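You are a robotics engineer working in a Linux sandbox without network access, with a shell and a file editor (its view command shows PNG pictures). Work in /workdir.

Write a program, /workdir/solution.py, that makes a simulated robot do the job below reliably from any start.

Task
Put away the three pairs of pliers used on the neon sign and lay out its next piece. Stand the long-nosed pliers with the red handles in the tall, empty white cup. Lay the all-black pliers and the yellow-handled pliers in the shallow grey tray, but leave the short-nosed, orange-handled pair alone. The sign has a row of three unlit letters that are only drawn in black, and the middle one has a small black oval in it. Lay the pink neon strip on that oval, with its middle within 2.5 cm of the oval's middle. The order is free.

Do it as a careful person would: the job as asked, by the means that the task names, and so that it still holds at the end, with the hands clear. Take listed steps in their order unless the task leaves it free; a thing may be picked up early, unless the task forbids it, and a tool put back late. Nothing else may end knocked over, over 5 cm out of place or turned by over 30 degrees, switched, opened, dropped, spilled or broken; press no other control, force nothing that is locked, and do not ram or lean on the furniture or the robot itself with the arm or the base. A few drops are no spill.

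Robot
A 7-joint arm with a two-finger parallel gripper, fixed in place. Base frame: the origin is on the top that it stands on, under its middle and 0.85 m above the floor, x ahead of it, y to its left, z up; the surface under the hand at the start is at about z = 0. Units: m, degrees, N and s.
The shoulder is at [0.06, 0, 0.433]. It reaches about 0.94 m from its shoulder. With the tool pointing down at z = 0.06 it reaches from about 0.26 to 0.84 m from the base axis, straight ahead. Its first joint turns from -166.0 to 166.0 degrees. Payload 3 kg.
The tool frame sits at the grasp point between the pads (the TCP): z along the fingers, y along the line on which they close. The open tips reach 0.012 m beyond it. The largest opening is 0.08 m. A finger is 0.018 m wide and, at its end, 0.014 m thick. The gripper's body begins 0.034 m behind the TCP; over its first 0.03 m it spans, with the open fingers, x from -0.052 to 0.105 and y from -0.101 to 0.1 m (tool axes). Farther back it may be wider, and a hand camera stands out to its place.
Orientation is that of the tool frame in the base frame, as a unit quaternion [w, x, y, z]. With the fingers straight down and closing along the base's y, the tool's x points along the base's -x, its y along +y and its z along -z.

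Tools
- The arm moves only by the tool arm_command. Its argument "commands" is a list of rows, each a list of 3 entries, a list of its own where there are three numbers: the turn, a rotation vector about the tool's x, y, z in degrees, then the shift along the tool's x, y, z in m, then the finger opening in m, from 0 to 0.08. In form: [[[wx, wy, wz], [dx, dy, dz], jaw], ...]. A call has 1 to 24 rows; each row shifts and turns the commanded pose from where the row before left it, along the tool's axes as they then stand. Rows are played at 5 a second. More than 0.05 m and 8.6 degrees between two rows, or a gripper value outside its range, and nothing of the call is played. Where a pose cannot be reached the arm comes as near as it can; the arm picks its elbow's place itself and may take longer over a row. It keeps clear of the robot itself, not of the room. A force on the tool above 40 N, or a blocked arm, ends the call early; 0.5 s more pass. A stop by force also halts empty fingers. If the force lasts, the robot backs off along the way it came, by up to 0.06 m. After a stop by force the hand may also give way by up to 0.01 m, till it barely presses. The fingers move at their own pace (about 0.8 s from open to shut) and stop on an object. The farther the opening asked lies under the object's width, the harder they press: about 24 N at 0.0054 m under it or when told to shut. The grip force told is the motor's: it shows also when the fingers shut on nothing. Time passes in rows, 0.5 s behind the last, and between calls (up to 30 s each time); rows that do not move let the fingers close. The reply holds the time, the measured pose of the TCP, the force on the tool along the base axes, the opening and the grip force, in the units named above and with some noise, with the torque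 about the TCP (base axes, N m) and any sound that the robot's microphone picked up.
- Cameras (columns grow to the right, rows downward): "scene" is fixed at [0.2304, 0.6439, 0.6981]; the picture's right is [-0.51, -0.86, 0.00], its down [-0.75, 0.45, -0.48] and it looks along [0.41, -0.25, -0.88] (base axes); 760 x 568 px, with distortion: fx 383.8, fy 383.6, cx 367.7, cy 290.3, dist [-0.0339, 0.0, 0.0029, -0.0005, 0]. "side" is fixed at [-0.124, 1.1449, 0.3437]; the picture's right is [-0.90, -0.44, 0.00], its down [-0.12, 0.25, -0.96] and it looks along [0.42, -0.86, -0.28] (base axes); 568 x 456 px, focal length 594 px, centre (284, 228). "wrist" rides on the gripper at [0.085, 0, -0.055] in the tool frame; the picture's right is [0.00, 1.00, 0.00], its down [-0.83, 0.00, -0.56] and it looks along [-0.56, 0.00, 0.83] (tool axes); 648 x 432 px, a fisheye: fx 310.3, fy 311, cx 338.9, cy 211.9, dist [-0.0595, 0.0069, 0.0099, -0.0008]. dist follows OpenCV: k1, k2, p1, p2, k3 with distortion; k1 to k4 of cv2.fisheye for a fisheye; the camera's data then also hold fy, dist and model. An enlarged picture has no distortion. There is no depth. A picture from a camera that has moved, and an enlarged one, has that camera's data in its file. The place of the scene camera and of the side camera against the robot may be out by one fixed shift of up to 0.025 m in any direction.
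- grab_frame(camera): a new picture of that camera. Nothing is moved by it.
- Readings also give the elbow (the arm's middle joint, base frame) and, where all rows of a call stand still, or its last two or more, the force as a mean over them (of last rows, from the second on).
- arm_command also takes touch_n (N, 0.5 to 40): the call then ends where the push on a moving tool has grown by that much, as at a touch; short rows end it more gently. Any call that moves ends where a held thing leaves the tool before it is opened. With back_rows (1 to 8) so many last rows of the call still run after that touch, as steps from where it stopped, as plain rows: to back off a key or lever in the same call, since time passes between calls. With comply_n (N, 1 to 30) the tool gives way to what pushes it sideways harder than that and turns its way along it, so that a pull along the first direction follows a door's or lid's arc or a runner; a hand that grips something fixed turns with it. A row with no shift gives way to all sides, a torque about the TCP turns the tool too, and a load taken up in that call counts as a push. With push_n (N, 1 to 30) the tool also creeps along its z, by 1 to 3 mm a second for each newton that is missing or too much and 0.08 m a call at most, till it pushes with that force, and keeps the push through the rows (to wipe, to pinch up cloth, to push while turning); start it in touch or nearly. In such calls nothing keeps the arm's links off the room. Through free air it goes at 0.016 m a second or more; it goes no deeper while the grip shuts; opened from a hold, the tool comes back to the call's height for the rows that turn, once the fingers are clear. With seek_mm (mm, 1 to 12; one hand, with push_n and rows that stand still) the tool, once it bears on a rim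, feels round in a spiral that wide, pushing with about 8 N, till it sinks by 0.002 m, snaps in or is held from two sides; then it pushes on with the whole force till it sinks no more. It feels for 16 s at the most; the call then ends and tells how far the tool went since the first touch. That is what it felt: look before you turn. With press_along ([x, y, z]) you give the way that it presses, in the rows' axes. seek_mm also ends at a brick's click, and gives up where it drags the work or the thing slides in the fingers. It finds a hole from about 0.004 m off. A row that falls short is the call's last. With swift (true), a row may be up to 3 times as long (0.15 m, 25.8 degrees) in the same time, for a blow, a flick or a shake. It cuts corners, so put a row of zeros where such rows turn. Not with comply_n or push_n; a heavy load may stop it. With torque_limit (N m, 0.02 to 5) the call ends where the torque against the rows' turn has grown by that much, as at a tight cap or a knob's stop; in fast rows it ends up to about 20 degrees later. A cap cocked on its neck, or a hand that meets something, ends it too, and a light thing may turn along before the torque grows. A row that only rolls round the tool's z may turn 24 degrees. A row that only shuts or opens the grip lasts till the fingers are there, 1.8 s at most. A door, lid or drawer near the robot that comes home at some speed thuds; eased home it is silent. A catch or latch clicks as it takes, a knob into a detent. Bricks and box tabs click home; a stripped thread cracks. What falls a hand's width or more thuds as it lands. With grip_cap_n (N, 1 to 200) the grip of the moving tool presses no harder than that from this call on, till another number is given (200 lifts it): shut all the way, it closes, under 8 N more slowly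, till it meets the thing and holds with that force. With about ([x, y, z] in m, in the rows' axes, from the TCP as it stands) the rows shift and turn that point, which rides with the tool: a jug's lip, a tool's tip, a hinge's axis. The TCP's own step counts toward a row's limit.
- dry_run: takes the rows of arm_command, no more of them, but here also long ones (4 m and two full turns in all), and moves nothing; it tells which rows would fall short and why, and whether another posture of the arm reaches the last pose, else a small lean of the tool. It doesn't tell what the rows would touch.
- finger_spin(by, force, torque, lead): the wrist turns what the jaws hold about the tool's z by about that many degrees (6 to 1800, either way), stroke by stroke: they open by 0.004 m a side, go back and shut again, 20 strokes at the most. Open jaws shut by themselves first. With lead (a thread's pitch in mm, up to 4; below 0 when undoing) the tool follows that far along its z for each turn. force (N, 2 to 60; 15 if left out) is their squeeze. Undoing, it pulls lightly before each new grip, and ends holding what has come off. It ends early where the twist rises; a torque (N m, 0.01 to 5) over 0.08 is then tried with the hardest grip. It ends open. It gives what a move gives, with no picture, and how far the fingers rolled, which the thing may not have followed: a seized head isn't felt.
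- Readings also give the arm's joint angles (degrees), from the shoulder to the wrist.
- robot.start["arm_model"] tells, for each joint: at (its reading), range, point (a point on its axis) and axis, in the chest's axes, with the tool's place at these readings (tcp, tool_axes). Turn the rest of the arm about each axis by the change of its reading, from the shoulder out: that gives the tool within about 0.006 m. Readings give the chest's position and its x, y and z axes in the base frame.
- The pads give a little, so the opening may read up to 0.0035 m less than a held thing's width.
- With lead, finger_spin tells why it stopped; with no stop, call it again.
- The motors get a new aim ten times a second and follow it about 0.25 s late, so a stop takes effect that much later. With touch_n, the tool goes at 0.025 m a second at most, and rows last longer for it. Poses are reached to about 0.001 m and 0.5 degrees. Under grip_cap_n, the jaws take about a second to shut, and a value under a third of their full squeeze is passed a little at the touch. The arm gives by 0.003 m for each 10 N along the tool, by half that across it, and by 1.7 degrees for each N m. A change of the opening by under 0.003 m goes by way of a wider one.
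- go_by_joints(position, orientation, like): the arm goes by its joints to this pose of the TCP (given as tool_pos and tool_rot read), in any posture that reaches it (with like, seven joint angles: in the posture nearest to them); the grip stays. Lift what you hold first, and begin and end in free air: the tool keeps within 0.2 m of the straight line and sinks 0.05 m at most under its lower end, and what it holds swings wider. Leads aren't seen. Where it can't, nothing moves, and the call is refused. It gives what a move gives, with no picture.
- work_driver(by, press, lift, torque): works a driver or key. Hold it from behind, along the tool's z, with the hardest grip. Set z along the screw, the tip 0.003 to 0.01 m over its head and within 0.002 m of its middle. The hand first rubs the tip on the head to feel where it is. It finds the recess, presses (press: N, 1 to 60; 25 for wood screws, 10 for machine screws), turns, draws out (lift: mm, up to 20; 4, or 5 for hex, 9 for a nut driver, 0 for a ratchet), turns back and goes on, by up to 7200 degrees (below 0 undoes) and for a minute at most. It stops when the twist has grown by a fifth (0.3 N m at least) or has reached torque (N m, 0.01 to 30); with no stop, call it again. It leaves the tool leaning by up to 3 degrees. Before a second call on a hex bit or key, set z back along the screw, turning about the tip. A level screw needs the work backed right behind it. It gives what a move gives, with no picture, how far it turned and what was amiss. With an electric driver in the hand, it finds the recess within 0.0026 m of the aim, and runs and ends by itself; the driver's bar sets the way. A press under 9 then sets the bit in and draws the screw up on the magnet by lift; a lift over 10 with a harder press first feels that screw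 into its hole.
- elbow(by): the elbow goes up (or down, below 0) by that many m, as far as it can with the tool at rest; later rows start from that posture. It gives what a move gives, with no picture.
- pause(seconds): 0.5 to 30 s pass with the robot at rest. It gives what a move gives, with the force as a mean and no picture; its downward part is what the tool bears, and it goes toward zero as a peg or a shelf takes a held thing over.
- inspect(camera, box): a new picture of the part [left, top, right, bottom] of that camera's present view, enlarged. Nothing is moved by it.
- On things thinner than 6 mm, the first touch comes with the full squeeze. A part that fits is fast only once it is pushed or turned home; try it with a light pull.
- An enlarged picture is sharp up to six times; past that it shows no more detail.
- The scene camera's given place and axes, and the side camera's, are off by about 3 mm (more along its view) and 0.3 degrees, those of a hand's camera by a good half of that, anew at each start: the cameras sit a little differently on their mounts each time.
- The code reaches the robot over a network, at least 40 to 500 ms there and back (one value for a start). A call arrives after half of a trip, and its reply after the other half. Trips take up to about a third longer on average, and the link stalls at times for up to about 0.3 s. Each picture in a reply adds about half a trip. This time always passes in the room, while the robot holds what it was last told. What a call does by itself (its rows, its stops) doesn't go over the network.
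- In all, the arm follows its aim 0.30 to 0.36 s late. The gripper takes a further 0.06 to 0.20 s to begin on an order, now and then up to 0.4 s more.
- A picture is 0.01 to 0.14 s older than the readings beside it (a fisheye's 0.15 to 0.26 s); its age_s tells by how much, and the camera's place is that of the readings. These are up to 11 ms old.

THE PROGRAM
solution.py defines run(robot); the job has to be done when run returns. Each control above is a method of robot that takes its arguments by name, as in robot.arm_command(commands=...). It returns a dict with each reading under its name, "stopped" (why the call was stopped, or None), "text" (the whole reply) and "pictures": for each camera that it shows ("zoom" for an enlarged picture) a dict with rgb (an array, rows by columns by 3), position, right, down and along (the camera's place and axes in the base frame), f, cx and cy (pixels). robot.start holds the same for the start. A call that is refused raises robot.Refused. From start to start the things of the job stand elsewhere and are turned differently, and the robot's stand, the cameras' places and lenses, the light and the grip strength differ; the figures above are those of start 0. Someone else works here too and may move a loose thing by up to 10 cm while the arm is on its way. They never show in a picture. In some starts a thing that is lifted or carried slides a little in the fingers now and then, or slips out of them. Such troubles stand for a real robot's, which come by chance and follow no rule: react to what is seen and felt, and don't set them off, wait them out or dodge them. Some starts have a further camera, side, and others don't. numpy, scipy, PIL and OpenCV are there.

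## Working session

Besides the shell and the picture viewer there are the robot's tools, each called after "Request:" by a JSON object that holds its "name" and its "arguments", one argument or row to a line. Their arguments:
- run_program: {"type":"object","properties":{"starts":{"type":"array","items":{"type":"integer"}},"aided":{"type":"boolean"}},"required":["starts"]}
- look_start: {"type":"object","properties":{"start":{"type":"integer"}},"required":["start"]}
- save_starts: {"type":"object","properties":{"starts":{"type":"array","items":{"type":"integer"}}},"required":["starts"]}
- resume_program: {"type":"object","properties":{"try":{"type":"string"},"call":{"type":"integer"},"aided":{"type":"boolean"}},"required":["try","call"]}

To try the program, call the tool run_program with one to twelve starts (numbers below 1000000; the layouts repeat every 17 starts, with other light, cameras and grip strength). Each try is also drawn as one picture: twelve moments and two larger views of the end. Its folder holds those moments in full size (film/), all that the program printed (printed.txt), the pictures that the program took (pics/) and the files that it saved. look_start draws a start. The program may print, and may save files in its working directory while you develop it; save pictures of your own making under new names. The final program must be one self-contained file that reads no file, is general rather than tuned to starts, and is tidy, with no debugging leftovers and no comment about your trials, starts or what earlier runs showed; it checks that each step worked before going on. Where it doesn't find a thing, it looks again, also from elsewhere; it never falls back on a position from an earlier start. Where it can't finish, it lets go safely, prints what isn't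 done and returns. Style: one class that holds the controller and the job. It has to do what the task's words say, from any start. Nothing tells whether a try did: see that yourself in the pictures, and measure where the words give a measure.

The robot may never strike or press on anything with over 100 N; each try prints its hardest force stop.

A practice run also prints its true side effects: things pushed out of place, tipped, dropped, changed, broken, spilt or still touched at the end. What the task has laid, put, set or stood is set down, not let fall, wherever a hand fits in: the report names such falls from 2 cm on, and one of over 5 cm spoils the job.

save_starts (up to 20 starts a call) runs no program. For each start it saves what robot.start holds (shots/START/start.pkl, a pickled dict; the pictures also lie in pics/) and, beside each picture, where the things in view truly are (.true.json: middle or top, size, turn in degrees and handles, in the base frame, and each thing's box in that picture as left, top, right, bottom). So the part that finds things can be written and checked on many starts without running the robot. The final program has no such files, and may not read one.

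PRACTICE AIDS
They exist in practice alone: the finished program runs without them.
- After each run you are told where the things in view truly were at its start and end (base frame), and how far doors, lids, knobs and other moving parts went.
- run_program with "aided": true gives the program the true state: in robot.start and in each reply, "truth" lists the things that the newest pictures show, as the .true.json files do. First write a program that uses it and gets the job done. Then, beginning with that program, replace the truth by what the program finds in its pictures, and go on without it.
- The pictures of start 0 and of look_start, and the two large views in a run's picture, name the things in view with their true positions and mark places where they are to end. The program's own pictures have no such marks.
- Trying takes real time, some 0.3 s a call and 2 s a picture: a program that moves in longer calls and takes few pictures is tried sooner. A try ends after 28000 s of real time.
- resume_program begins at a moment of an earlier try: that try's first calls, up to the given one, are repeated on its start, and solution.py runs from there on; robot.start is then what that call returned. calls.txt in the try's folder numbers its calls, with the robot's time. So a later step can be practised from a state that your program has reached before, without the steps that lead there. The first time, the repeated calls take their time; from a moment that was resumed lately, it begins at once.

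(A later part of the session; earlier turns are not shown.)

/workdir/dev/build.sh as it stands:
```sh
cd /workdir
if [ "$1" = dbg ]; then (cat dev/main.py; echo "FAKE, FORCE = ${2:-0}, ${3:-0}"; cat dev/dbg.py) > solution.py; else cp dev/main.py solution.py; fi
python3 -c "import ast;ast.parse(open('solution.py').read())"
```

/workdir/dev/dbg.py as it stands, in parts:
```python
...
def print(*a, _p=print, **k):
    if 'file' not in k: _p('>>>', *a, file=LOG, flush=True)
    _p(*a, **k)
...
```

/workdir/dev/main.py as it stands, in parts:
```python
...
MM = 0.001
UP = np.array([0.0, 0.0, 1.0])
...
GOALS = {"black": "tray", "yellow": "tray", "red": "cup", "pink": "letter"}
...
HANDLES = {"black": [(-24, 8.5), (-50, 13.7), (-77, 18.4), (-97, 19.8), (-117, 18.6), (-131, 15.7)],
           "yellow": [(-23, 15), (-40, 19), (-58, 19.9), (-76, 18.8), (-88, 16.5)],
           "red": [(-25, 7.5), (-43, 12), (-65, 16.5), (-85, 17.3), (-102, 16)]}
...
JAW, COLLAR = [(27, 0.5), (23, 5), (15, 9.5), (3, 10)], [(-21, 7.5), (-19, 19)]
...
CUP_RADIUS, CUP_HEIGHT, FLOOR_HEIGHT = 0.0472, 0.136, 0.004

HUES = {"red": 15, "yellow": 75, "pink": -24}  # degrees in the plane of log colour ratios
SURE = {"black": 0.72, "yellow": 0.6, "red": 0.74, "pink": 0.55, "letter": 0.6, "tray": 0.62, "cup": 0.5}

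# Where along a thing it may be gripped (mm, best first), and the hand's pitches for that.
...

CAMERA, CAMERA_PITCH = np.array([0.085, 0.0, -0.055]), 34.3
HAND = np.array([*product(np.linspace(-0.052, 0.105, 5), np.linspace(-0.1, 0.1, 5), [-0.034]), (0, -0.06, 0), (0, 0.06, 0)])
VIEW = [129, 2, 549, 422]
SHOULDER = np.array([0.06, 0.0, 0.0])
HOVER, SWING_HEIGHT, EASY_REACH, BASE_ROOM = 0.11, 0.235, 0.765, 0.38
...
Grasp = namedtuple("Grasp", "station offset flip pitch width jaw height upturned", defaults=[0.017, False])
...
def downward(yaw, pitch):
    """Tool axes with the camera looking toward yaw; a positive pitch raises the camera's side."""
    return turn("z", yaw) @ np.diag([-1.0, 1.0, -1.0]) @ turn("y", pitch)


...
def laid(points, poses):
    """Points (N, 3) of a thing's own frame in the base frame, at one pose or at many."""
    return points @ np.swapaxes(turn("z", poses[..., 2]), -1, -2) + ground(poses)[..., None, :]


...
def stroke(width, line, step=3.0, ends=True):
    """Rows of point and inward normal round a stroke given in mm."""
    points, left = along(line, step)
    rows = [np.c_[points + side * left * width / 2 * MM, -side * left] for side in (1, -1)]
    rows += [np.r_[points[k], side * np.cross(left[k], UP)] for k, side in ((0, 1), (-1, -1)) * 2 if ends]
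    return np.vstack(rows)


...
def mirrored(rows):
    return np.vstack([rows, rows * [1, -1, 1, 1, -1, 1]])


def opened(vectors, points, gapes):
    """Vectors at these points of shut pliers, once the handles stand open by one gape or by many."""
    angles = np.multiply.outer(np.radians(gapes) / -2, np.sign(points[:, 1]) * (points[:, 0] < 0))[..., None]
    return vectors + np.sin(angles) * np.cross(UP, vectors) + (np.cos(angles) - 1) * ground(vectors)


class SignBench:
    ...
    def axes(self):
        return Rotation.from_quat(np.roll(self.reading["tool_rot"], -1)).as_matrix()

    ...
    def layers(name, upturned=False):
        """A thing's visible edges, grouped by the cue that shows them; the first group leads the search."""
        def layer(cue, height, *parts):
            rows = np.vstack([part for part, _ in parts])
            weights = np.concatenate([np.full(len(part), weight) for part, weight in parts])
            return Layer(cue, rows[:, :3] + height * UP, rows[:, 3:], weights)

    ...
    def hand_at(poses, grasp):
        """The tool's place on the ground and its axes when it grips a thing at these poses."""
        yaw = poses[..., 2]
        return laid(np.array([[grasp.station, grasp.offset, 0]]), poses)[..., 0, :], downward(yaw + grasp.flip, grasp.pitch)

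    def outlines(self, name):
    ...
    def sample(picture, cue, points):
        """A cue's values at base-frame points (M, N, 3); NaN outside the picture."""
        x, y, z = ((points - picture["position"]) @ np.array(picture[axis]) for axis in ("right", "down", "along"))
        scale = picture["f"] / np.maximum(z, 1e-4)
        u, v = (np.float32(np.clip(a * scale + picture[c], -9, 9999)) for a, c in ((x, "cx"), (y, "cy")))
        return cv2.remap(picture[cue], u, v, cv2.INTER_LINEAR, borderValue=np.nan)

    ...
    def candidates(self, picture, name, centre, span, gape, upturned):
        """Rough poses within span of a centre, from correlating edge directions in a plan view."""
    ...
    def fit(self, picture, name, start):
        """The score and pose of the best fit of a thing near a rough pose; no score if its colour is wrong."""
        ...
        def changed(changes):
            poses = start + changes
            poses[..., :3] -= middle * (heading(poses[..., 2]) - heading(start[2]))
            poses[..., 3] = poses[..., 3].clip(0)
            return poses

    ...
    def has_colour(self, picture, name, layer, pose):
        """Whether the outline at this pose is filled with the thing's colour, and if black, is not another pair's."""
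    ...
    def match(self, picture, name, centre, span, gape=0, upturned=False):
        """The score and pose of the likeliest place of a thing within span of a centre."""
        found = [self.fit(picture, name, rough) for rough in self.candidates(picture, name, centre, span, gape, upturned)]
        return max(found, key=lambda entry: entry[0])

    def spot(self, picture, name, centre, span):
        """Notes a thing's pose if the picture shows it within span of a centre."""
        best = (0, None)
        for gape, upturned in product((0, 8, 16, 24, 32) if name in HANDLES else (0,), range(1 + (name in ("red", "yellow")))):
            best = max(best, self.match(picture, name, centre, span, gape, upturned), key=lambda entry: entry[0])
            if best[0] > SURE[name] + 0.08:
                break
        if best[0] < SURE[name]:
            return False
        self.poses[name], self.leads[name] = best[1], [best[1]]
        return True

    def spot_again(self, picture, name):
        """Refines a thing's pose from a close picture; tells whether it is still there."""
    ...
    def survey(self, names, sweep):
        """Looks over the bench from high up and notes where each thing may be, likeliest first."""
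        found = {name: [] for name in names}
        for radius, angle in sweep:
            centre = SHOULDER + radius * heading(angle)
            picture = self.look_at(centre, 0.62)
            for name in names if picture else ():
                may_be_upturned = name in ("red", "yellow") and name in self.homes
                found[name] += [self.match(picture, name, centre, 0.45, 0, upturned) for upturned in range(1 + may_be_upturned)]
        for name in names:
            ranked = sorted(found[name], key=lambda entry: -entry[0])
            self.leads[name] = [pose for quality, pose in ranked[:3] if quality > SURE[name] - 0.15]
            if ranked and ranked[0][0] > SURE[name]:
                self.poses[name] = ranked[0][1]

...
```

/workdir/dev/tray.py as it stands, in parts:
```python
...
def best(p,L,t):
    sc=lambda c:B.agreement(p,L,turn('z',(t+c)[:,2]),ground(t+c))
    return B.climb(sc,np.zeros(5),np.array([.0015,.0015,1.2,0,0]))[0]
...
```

```bash
cd /workdir/dev; cat t7.py; for n in black yellow red; do (timeout 500 python3 t7.py $n 2 "['old','new']" > /tmp/t7_$n.txt 2>&1 &) ; done; sleep 100; tail -n 30 /tmp/t7_*.txt
```

```text
from ev2 import *
from multiprocessing import Pool
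import main_017
name=sys.argv[1]
cases=[]
for d in sorted(glob.glob('/workdir/runs/01[2-59]*')):
    run=os.path.basename(d);S={s[2]:s for s in shots(run)};n=None;tool=None;g=None
    for l in open(d+'/log.txt'):
        m=re.match(r'#(\d+) PIC',l)
        if m: n=int(m[1])
        m=re.match(r'#\d+ arm t=\S+ (\[.*?\])',l)
        if m: tool=np.array(json.loads(m[1]))
        m=re.search(r'GRASP '+name+r' (\[.*?\])',l)
        if m: g=Grasp(*json.loads(m[1]))
        if 'GAUGE '+name in l and n in S and name in S[n][1] and S[n][1][name][4]<25 and tool[2]<.13: cases.append((run,n,S[n][0],S[n][1][name],tool,g))
cases=cases[::int(sys.argv[2])]
print(len(cases))
def one(a):
    (run,n,f,t,tool,g),par=a
    p=B.with_cues(load(f))
    cam=np.array([p['right'],p['down'],p['along']]).T
    c,s_=np.cos(np.radians(CAMERA_PITCH)),np.sin(np.radians(CAMERA_PITCH))
    axes=cam@np.array([[0,1,0],[-c,0,-s_],[-s_,0,c]])
    B.reading={'tool_pos':tool,'tool_rot':np.roll(Rotation.from_matrix(axes).as_quat(),1)}
    if name=='pink' and par!='old':
        h,we=par;rows=stroke(7,STRIP); w=np.ones(len(rows)); w[-4:]=we
        B.layers=lambda *a:[Layer('pink',rows[:,:3]+h*UP,rows[:,3:],w)]
    lengthwise=axes@downward(g.flip,g.pitch)[0]
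    true=(tool-np.r_[t[:2],t[3]])@lengthwise
    g=g._replace(height=0.0172 if g.pitch<1 else .019)
    r=(main_017.SignBench.gauged_grasp if par=='old' else SignBench.gauged_grasp)(B,p,name,g)
    return (99,99,t[4]) if r is None else ((r.station-true)*1e3,r.pitch-g.pitch,t[4])
if __name__=='__main__':
  for par in eval(sys.argv[3]):
    with Pool(2) as P:
        e=np.array(P.map(one,[(c,par) for c in cases]));print(par,'med',np.median(np.abs(e[:,0])).round(1),np.round(e[:,0]).astype(int).tolist(),'TIPS',[(int(a),int(b)) for a,b in e[:,1:] if abs(a)>2 or b>3],flush=True)
==> /tmp/t7_black.txt <==
21
old med 3.0 [0, 0, 4, 1, 2, 4, 0, 2, 6, 5, 1, 8, 3, 3, 5, -3, -1, 6, 1, -5, -2] TIPS [(2, 1), (-2, 0), (13, 23), (-4, 0)]
new med 2.8 [0, 0, 3, 0, 2, 1, 1, 3, 8, 5, 7, 8, 3, 3, 5, -3, -2, 5, 1, -5, 1] TIPS [(-3, 0), (13, 23)]

==> /tmp/t7_red.txt <==
9
old med 1.4 [-2, -1, -5, -1, 0, -4, 0, 0, -5] TIPS []
new med 1.4 [-2, -1, -4, 1, 0, -4, 0, 0, -2] TIPS []

==> /tmp/t7_yellow.txt <==
22
old med 1.0 [1, -5, 0, 1, -1, 0, 1, -1, -5, 0, 2, 0, -6, 1, 1, 3, -7, 0, -5, -2, -2, 1] TIPS [(0, 4), (-4, 3), (9, 6), (-3, 0)]
new med 1.2 [3, -5, 0, 1, 0, 0, 1, -2, -1, 1, 1, 1, -6, -3, 1, 3, -7, -1, -5, -1, -1, -6] TIPS [(0, 4), (-4, 3), (-2, 1), (7, 6), (-3, 0)]
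```

```bash
cd /workdir/dev; awk 'length>130' main.py | wc -l; awk 'length>120' main.py | wc -l; python3 -m pyflakes main.py 2>&1 | head; nproc; ls /workdir/runs | tail -30
```

```text
4
22
python3.13: No module named pyflakes
2
015_start28
015_start35
015_start40
015_start46
015_start6
016_start102
016_start103
016_start104
016_start105
016_start106
016_start107
016_start108
016_start109
016_start110
017_start111
017_start112
017_start113
017_start114
017_start115
017_start116
017_start117
017_start118
017_start124
018_start113
019_start105
019_start113
019_start115
019_start124
019_start16
019_start3
```

```bash
cd /workdir/dev; python3 - <<'E'
import ast,re,collections
src=open('main.py').read(); t=ast.parse(src)
names=set()
for n in t.body:
    if isinstance(n,ast.Assign):
        for x in ast.walk(n.targets[0]):
            if isinstance(x,ast.Name): names.add(x.id)
    elif isinstance(n,(ast.FunctionDef,)): names.add(n.name)
    elif isinstance(n,ast.ClassDef):
        for m in n.body:
            if isinstance(m,ast.FunctionDef): names.add(m.name)
    elif isinstance(n,(ast.Import,ast.ImportFrom)):
        for a in n.names: names.add(a.asname or a.name)
for n in sorted(names):
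    if len(re.findall(r'\b'+n+r'\b',src))<2: print('unused',n)
E
awk 'length>120 {print NR": "length": "$0}' main.py
```

```text
unused __init__
53: 124: HAND = np.array([*product(np.linspace(-0.052, 0.105, 5), np.linspace(-0.1, 0.1, 5), [-0.034]), (0, -0.06, 0), (0, 0.06, 0)])
293: 122:         load = (self.body(self.held, 0) - [grasp.station, grasp.offset, grasp.height]) @ downward(grasp.flip, grasp.pitch)
330: 127:                 return [sleeves, layer("dark", 0.012, (mirrored(stroke(5.5, COLLAR)), 1.5)), layer("lines", 0.012, (steel, 1))]
364: 124:         return laid(np.array([[grasp.station, grasp.offset, 0]]), poses)[..., 0, :], downward(yaw + grasp.flip, grasp.pitch)
372: 123:         """A search tree of what lies in this thing's way: the other loose things, the sign's tubes and the tray's wall."""
426: 133:                 return np.nan_to_num(self.sample(picture, layer.cue, points + ways) - self.sample(picture, layer.cue, points - ways))
449: 132:         layers = [layer._replace(points=opened(layer.points, layer.points, gape), normals=opened(layer.normals, layer.points, gape))
477: 133:         return [np.array([x.flat[k], y.flat[k], best_yaw.flat[k], gape, upturned]) for k in peaks[np.argsort(-best.flat[peaks])[:6]]]
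497: 123:         return quality * (name not in GOALS or self.has_colour(picture, name, layers[0], changed(change))), changed(change)
511: 122:         found = [self.fit(picture, name, rough) for rough in self.candidates(picture, name, centre, span, gape, upturned)]
517: 127:         for gape, upturned in product((0, 8, 16, 24, 32) if name in HANDLES else (0,), range(1 + (name in ("red", "yellow")))):
557: 130:         before, now = (self.sample(picture, "light", grid) > np.percentile(picture["light"], 99.5) - 0.17 for picture in pictures)
558: 126:         lit = cv2.morphologyEx(np.uint8(now) & cv2.dilate(np.uint8(before), np.ones((3, 3))), cv2.MORPH_OPEN, np.ones((2, 2)))
569: 128:                 found[name] += [self.match(picture, name, centre, 0.45, 0, upturned) for upturned in range(1 + may_be_upturned)]
584: 126:                 if picture and (self.spot(picture, name, lead, 0.2) or name in self.poses and self.spot_again(picture, name)):
589: 125:         """The grasp as the picture shows it, in case the thing has slid or tipped; None if it is not seen in the fingers."""
618: 126:         shades = self.sample(picture, "white", cup + facing + (CUP_HEIGHT - np.linspace(0.004, 0.07, 16))[:, None, None] * UP)
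625: 121:         """How much a grasp is like one that failed; if that was stopped high up, the place of the hand's body counts."""
627: 122:             bodies = [g.station + 0.055 * np.cos(np.radians(g.flip)) * np.tan(np.radians(g.pitch)) for g in (grasp, miss)]
638: 126:             across, shut = (body[(np.abs(body[:, 0] - station * MM) < 0.01) & (body[:, 1] * side >= 0), 1] for body in bodies)
641: 133:                 grasp = Grasp(station * MM, (across.min() + across.max()) / 2, flip, pitch, np.ptp(shut), np.ptp(across) + 2 * slack)
724: 124:             leaning = Rotation.from_rotvec(leans[lean, None] * np.cross(outward[k], UP), degrees=True).as_matrix() @ axes[k]
```

```bash
cd /workdir/dev; cp main.py main_019b.py; python3 - <<'E'
s=open('main.py').read()
def rep(a,b):
    global s
    assert s.count(a)==1,(s.count(a),a)
    s=s.replace(a,b)
rep('''CAMERA, CAMERA_PITCH = np.array([0.085, 0.0, -0.055]), 34.3
HAND = np.array([*product(np.linspace(-0.052, 0.105, 5), np.linspace(-0.1, 0.1, 5), [-0.034]), (0, -0.06, 0), (0, 0.06, 0)])
VIEW = [129, 2, 549, 422]
''','''# In the tool frame: the camera, and points on the underside of the hand's body and at the open fingers.
CAMERA, CAMERA_PITCH = np.array([0.085, 0.0, -0.055]), 34.3
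HAND = np.array([*product(np.linspace(-0.052, 0.105, 5), np.linspace(-0.1, 0.1, 5), [-0.034]),
                 (0, -0.06, 0), (0, 0.06, 0)])
VIEW = [129, 2, 549, 422]  # the part of the fisheye picture that is enlarged, and so freed of distortion

''')
rep('''        load = (self.body(self.held, 0) - [grasp.station, grasp.offset, grasp.height]) @ downward(grasp.flip, grasp.pitch)
        offsets = np.vstack([load, HAND]) @ np.swapaxes(turns, 1, 2)
''','''        load = self.body(self.held, 0) - [grasp.station, grasp.offset, grasp.height]
        offsets = np.vstack([load @ downward(grasp.flip, grasp.pitch), HAND]) @ np.swapaxes(turns, 1, 2)
''')
rep('''                return [sleeves, layer("dark", 0.012, (mirrored(stroke(5.5, COLLAR)), 1.5)), layer("lines", 0.012, (steel, 1))]
''','''                collars = layer("dark", 0.012, (mirrored(stroke(5.5, COLLAR)), 1.5))
                return [sleeves, collars, layer("lines", 0.012, (steel, 1))]
''')
rep('''        yaw = poses[..., 2]
        return laid(np.array([[grasp.station, grasp.offset, 0]]), poses)[..., 0, :], downward(yaw + grasp.flip, grasp.pitch)
''','''        places = laid(np.array([[grasp.station, grasp.offset, 0]]), poses)[..., 0, :]
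        return places, downward(poses[..., 2] + grasp.flip, grasp.pitch)
''')
rep('''"""A search tree of what lies in this thing's way: the other loose things, the sign's tubes and the tray's wall."""''',
    '''"""A search tree of what lies in this thing's way: other loose things, the sign's tubes, the tray's wall."""''')
rep('''                return np.nan_to_num(self.sample(picture, layer.cue, points + ways) - self.sample(picture, layer.cue, points - ways))
''','''                ahead, behind = (self.sample(picture, layer.cue, points + side * ways) for side in (1, -1))
                return np.nan_to_num(ahead - behind)
''')
rep('''        layers = [layer._replace(points=opened(layer.points, layer.points, gape), normals=opened(layer.normals, layer.points, gape))
''','''        layers = [layer._replace(points=opened(layer.points, layer.points, gape),
                                 normals=opened(layer.normals, layer.points, gape))
''')
rep('''        return [np.array([x.flat[k], y.flat[k], best_yaw.flat[k], gape, upturned]) for k in peaks[np.argsort(-best.flat[peaks])[:6]]]
''','''        highest = peaks[np.argsort(-best.flat[peaks])[:6]]
        return [np.array([x.flat[k], y.flat[k], best_yaw.flat[k], gape, upturned]) for k in highest]
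''')
rep('''        return quality * (name not in GOALS or self.has_colour(picture, name, layers[0], changed(change))), changed(change)
''','''        pose = changed(change)
        return quality * (name not in GOALS or self.has_colour(picture, name, layers[0], pose)), pose
''')
rep('''        found = [self.fit(picture, name, rough) for rough in self.candidates(picture, name, centre, span, gape, upturned)]
        return max(found, key=lambda entry: entry[0])
''','''        starts = self.candidates(picture, name, centre, span, gape, upturned)
        return max((self.fit(picture, name, start) for start in starts), key=lambda entry: entry[0])
''')
rep('''        best = (0, None)
        for gape, upturned in product((0, 8, 16, 24, 32) if name in HANDLES else (0,), range(1 + (name in ("red", "yellow")))):
''','''        best, gapes = (0, None), (0, 8, 16, 24, 32) if name in HANDLES else (0,)
        for gape, upturned in product(gapes, range(1 + (name in TWO_FACED))):
''')
rep('''        before, now = (self.sample(picture, "light", grid) > np.percentile(picture["light"], 99.5) - 0.17 for picture in pictures)
        lit = cv2.morphologyEx(np.uint8(now) & cv2.dilate(np.uint8(before), np.ones((3, 3))), cv2.MORPH_OPEN, np.ones((2, 2)))
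''','''        before, now = (np.uint8(self.sample(picture, "light", grid) > np.percentile(picture["light"], 99.5) - 0.17)
                       for picture in pictures)
        lit = cv2.morphologyEx(now & cv2.dilate(before, np.ones((3, 3))), cv2.MORPH_OPEN, np.ones((2, 2)))
''')
rep('''                may_be_upturned = name in ("red", "yellow") and name in self.homes
                found[name] += [self.match(picture, name, centre, 0.45, 0, upturned) for upturned in range(1 + may_be_upturned)]
''','''                faces = range(1 + (name in TWO_FACED and name in self.homes))
                found[name] += [self.match(picture, name, centre, 0.45, 0, upturned) for upturned in faces]
''')
rep('''                if picture and (self.spot(picture, name, lead, 0.2) or name in self.poses and self.spot_again(picture, name)):
                    return picture
''','''                if not picture:
                    continue
                if self.spot(picture, name, lead, 0.2) or name in self.poses and self.spot_again(picture, name):
                    return picture
''')
rep('''"""The grasp as the picture shows it, in case the thing has slid or tipped; None if it is not seen in the fingers."""''',
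    '''"""The grasp as the picture shows it, for the thing may slide or tip; None if it is not in the fingers."""''')
rep('''        shades = self.sample(picture, "white", cup + facing + (CUP_HEIGHT - np.linspace(0.004, 0.07, 16))[:, None, None] * UP)
''','''        levels = CUP_HEIGHT - np.linspace(0.004, 0.07, 16)
        shades = self.sample(picture, "white", cup + facing + levels[:, None, None] * UP)
''')
rep('''"""How much a grasp is like one that failed; if that was stopped high up, the place of the hand's body counts."""''',
    '''"""How much a grasp is like one that failed; if that was stopped high up, the hand's body counts."""''')
rep('''            bodies = [g.station + 0.055 * np.cos(np.radians(g.flip)) * np.tan(np.radians(g.pitch)) for g in (grasp, miss)]
''','''            bodies = [hold.station + 0.055 * np.cos(np.radians(hold.flip)) * np.tan(np.radians(hold.pitch))
                      for hold in (grasp, miss)]
''')
rep('''            across, shut = (body[(np.abs(body[:, 0] - station * MM) < 0.01) & (body[:, 1] * side >= 0), 1] for body in bodies)
''','''            across, shut = (body[(np.abs(body[:, 0] - station * MM) < 0.01) & (body[:, 1] * side >= 0), 1]
                            for body in bodies)
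            middle = (across.min() + across.max()) / 2
''')
rep('''Grasp(station * MM, (across.min() + across.max()) / 2, flip,''','''Grasp(station * MM, middle, flip,''')
rep('''            leaning = Rotation.from_rotvec(leans[lean, None] * np.cross(outward[k], UP), degrees=True).as_matrix() @ axes[k]
''','''            tilts = Rotation.from_rotvec(leans[lean, None] * np.cross(outward[k], UP), degrees=True)
            leaning = tilts.as_matrix() @ axes[k]
''')
rep('''HUES = {''','''TWO_FACED = ("red", "yellow")  # their undersides are black
HUES = {''')
rep('''"tray": 0.62, "cup": 0.5}
''','''"tray": 0.62, "cup": 0.5}  # least scores
''') if False else None
rep('''SURE = {''','''# The least match of its outline at which a thing counts as seen.
SURE = {''')
open('main.py','w').write(s)
E
awk 'length>120 {print NR": "length": "$0}' main.py; cd /workdir; sh dev/build.sh; cmp solution.py dev/main.py && echo plain; sed -n 1,70p solution.py; md5sum solution.py
```

```text
plain
"""Puts three pairs of pliers away and lays the pink neon strip on the sign's drawn oval.

Things are found by matching their outlines in pictures of the hand camera. A pose is
(x, y, yaw, gape, upturned): the place and turn of a thing's own frame, how far pliers stand
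open, and whether they show their black underside.
"""
from collections import namedtuple
from contextlib import suppress
from itertools import compress, product

import cv2
import numpy as np
from scipy.ndimage import maximum_filter1d
from scipy.spatial import cKDTree
from scipy.spatial.transform import Rotation

MM = 0.001
UP = np.array([0.0, 0.0, 1.0])

# What goes where, in an order that frees the room beside each next pair of pliers.
GOALS = {"black": "tray", "yellow": "tray", "red": "cup", "pink": "letter"}
STEPS = {"black": "black pliers into the tray", "yellow": "yellow pliers into the tray",
         "red": "red pliers into the cup", "pink": "pink strip onto the oval"}

# Shapes in mm. Pliers have their origin at the pivot and x toward the nose, the letter at its oval.
HANDLES = {"black": [(-24, 8.5), (-50, 13.7), (-77, 18.4), (-97, 19.8), (-117, 18.6), (-131, 15.7)],
           "yellow": [(-23, 15), (-40, 19), (-58, 19.9), (-76, 18.8), (-88, 16.5)],
           "red": [(-25, 7.5), (-43, 12), (-65, 16.5), (-85, 17.3), (-102, 16)]}
TAILS = {"black": (-152, 12), "yellow": (-93, 16), "red": (-106, 15.5)}
HEADS = {"black": (20, 26), "yellow": (22, 26), "red": (14, 64)}  # width, length
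SHANKS = {"black": [(-22, 8), (-12, 5)], "yellow": [(-15, 12), (-5, 6)]}
JAW, COLLAR = [(27, 0.5), (23, 5), (15, 9.5), (3, 10)], [(-21, 7.5), (-19, 19)]
STRIP = [(-50, 3), (-25, -0.6), (0, -2), (25, -0.6), (50, 3)]
LETTER = [(5, [(-52, 57), (94, 53)]), (7, [(-80, -78), (30, -81), (63, -81)]),
          (5, [(-52, 57), (-65, 31), (-78, -7), (-87, -37), (-87, -57), (-81, -78)]),
          (5, [(94, 51), (80, 20), (69, -12), (64, -47), (63, -79)]),
          (3, [(4, 16), (8, 11), (8, 2), (4, -10), (-3, -15), (-8, -11), (-8, 1), (-3, 11), (4, 16)])]
TRAY_RIM, TRAY_FLOOR = (129, 99), (122, 92)  # half sizes
CUP_RADIUS, CUP_HEIGHT, FLOOR_HEIGHT = 0.0472, 0.136, 0.004

TWO_FACED = ("red", "yellow")  # their undersides are black
HUES = {"red": 15, "yellow": 75, "pink": -24}  # degrees in the plane of log colour ratios
# The least match of its outline at which a thing counts as seen.
SURE = {"black": 0.72, "yellow": 0.6, "red": 0.74, "pink": 0.55, "letter": 0.6, "tray": 0.62, "cup": 0.5}

# Where along a thing it may be gripped (mm, best first), and the hand's pitches for that.
STATIONS = {"black": (-50, -42, -58, -34, -68, -80, -92), "yellow": (-37, -43, -32, -52, -62, -27),
            "red": (-87, -82, -92), "pink": (0, -12, 12, -24, 24, -36, 36)}
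PITCHES = {"black": (0, 20, -15), "yellow": (0, 20, 30, -15), "red": (25, 12, 0, -15), "pink": (0, 20)}
# Makeshifts for pliers that lie badly: the station, and the side of the one handle to grip or 0 for all.
MAKESHIFTS = {"black": [(8, 0), (-92, 1), (-92, -1), (-105, 1), (-105, -1)], "yellow": [(10, 0), (-58, 1), (-58, -1)],
              "red": [(-38, 0), (-52, 0), (-66, 0), (8, 0), (-80, 1), (-80, -1)], "pink": []}

# In the tool frame: the camera, and points on the underside of the hand's body and at the open fingers.
CAMERA, CAMERA_PITCH = np.array([0.085, 0.0, -0.055]), 34.3
HAND = np.array([*product(np.linspace(-0.052, 0.105, 5), np.linspace(-0.1, 0.1, 5), [-0.034]),
                 (0, -0.06, 0), (0, 0.06, 0)])
VIEW = [129, 2, 549, 422]  # the part of the fisheye picture that is enlarged, and so freed of distortion

SHOULDER = np.array([0.06, 0.0, 0.0])
HOVER, SWING_HEIGHT, EASY_REACH, BASE_ROOM = 0.11, 0.235, 0.765, 0.38
OVER_FLAT, OVER_CLUTTER, OVER_CUP = 0.04, 0.093, 0.175  # free heights for carrying
LOOK_HEIGHTS = {"tray": 0.38, "cup": 0.42}
SWEEPS = ([(0.57, -45), (0.57, 0), (0.57, 45), (0.57, 90)],  # radius and azimuth of the places looked at
          [(0.7, 105), (0.7, 65), (0.42, 25), (0.7, -20), (0.5, -75)])
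PLIERS_LEAN, CUP_SETBACK = 83, 0.016
ROUNDS, TRIES = 3, 8

Layer = namedtuple("Layer", "cue points normals weights")
Release = namedtuple("Release", "merit place axes height")
b6e6f0b9e05148610192c9493dd0bc08  solution.py
```

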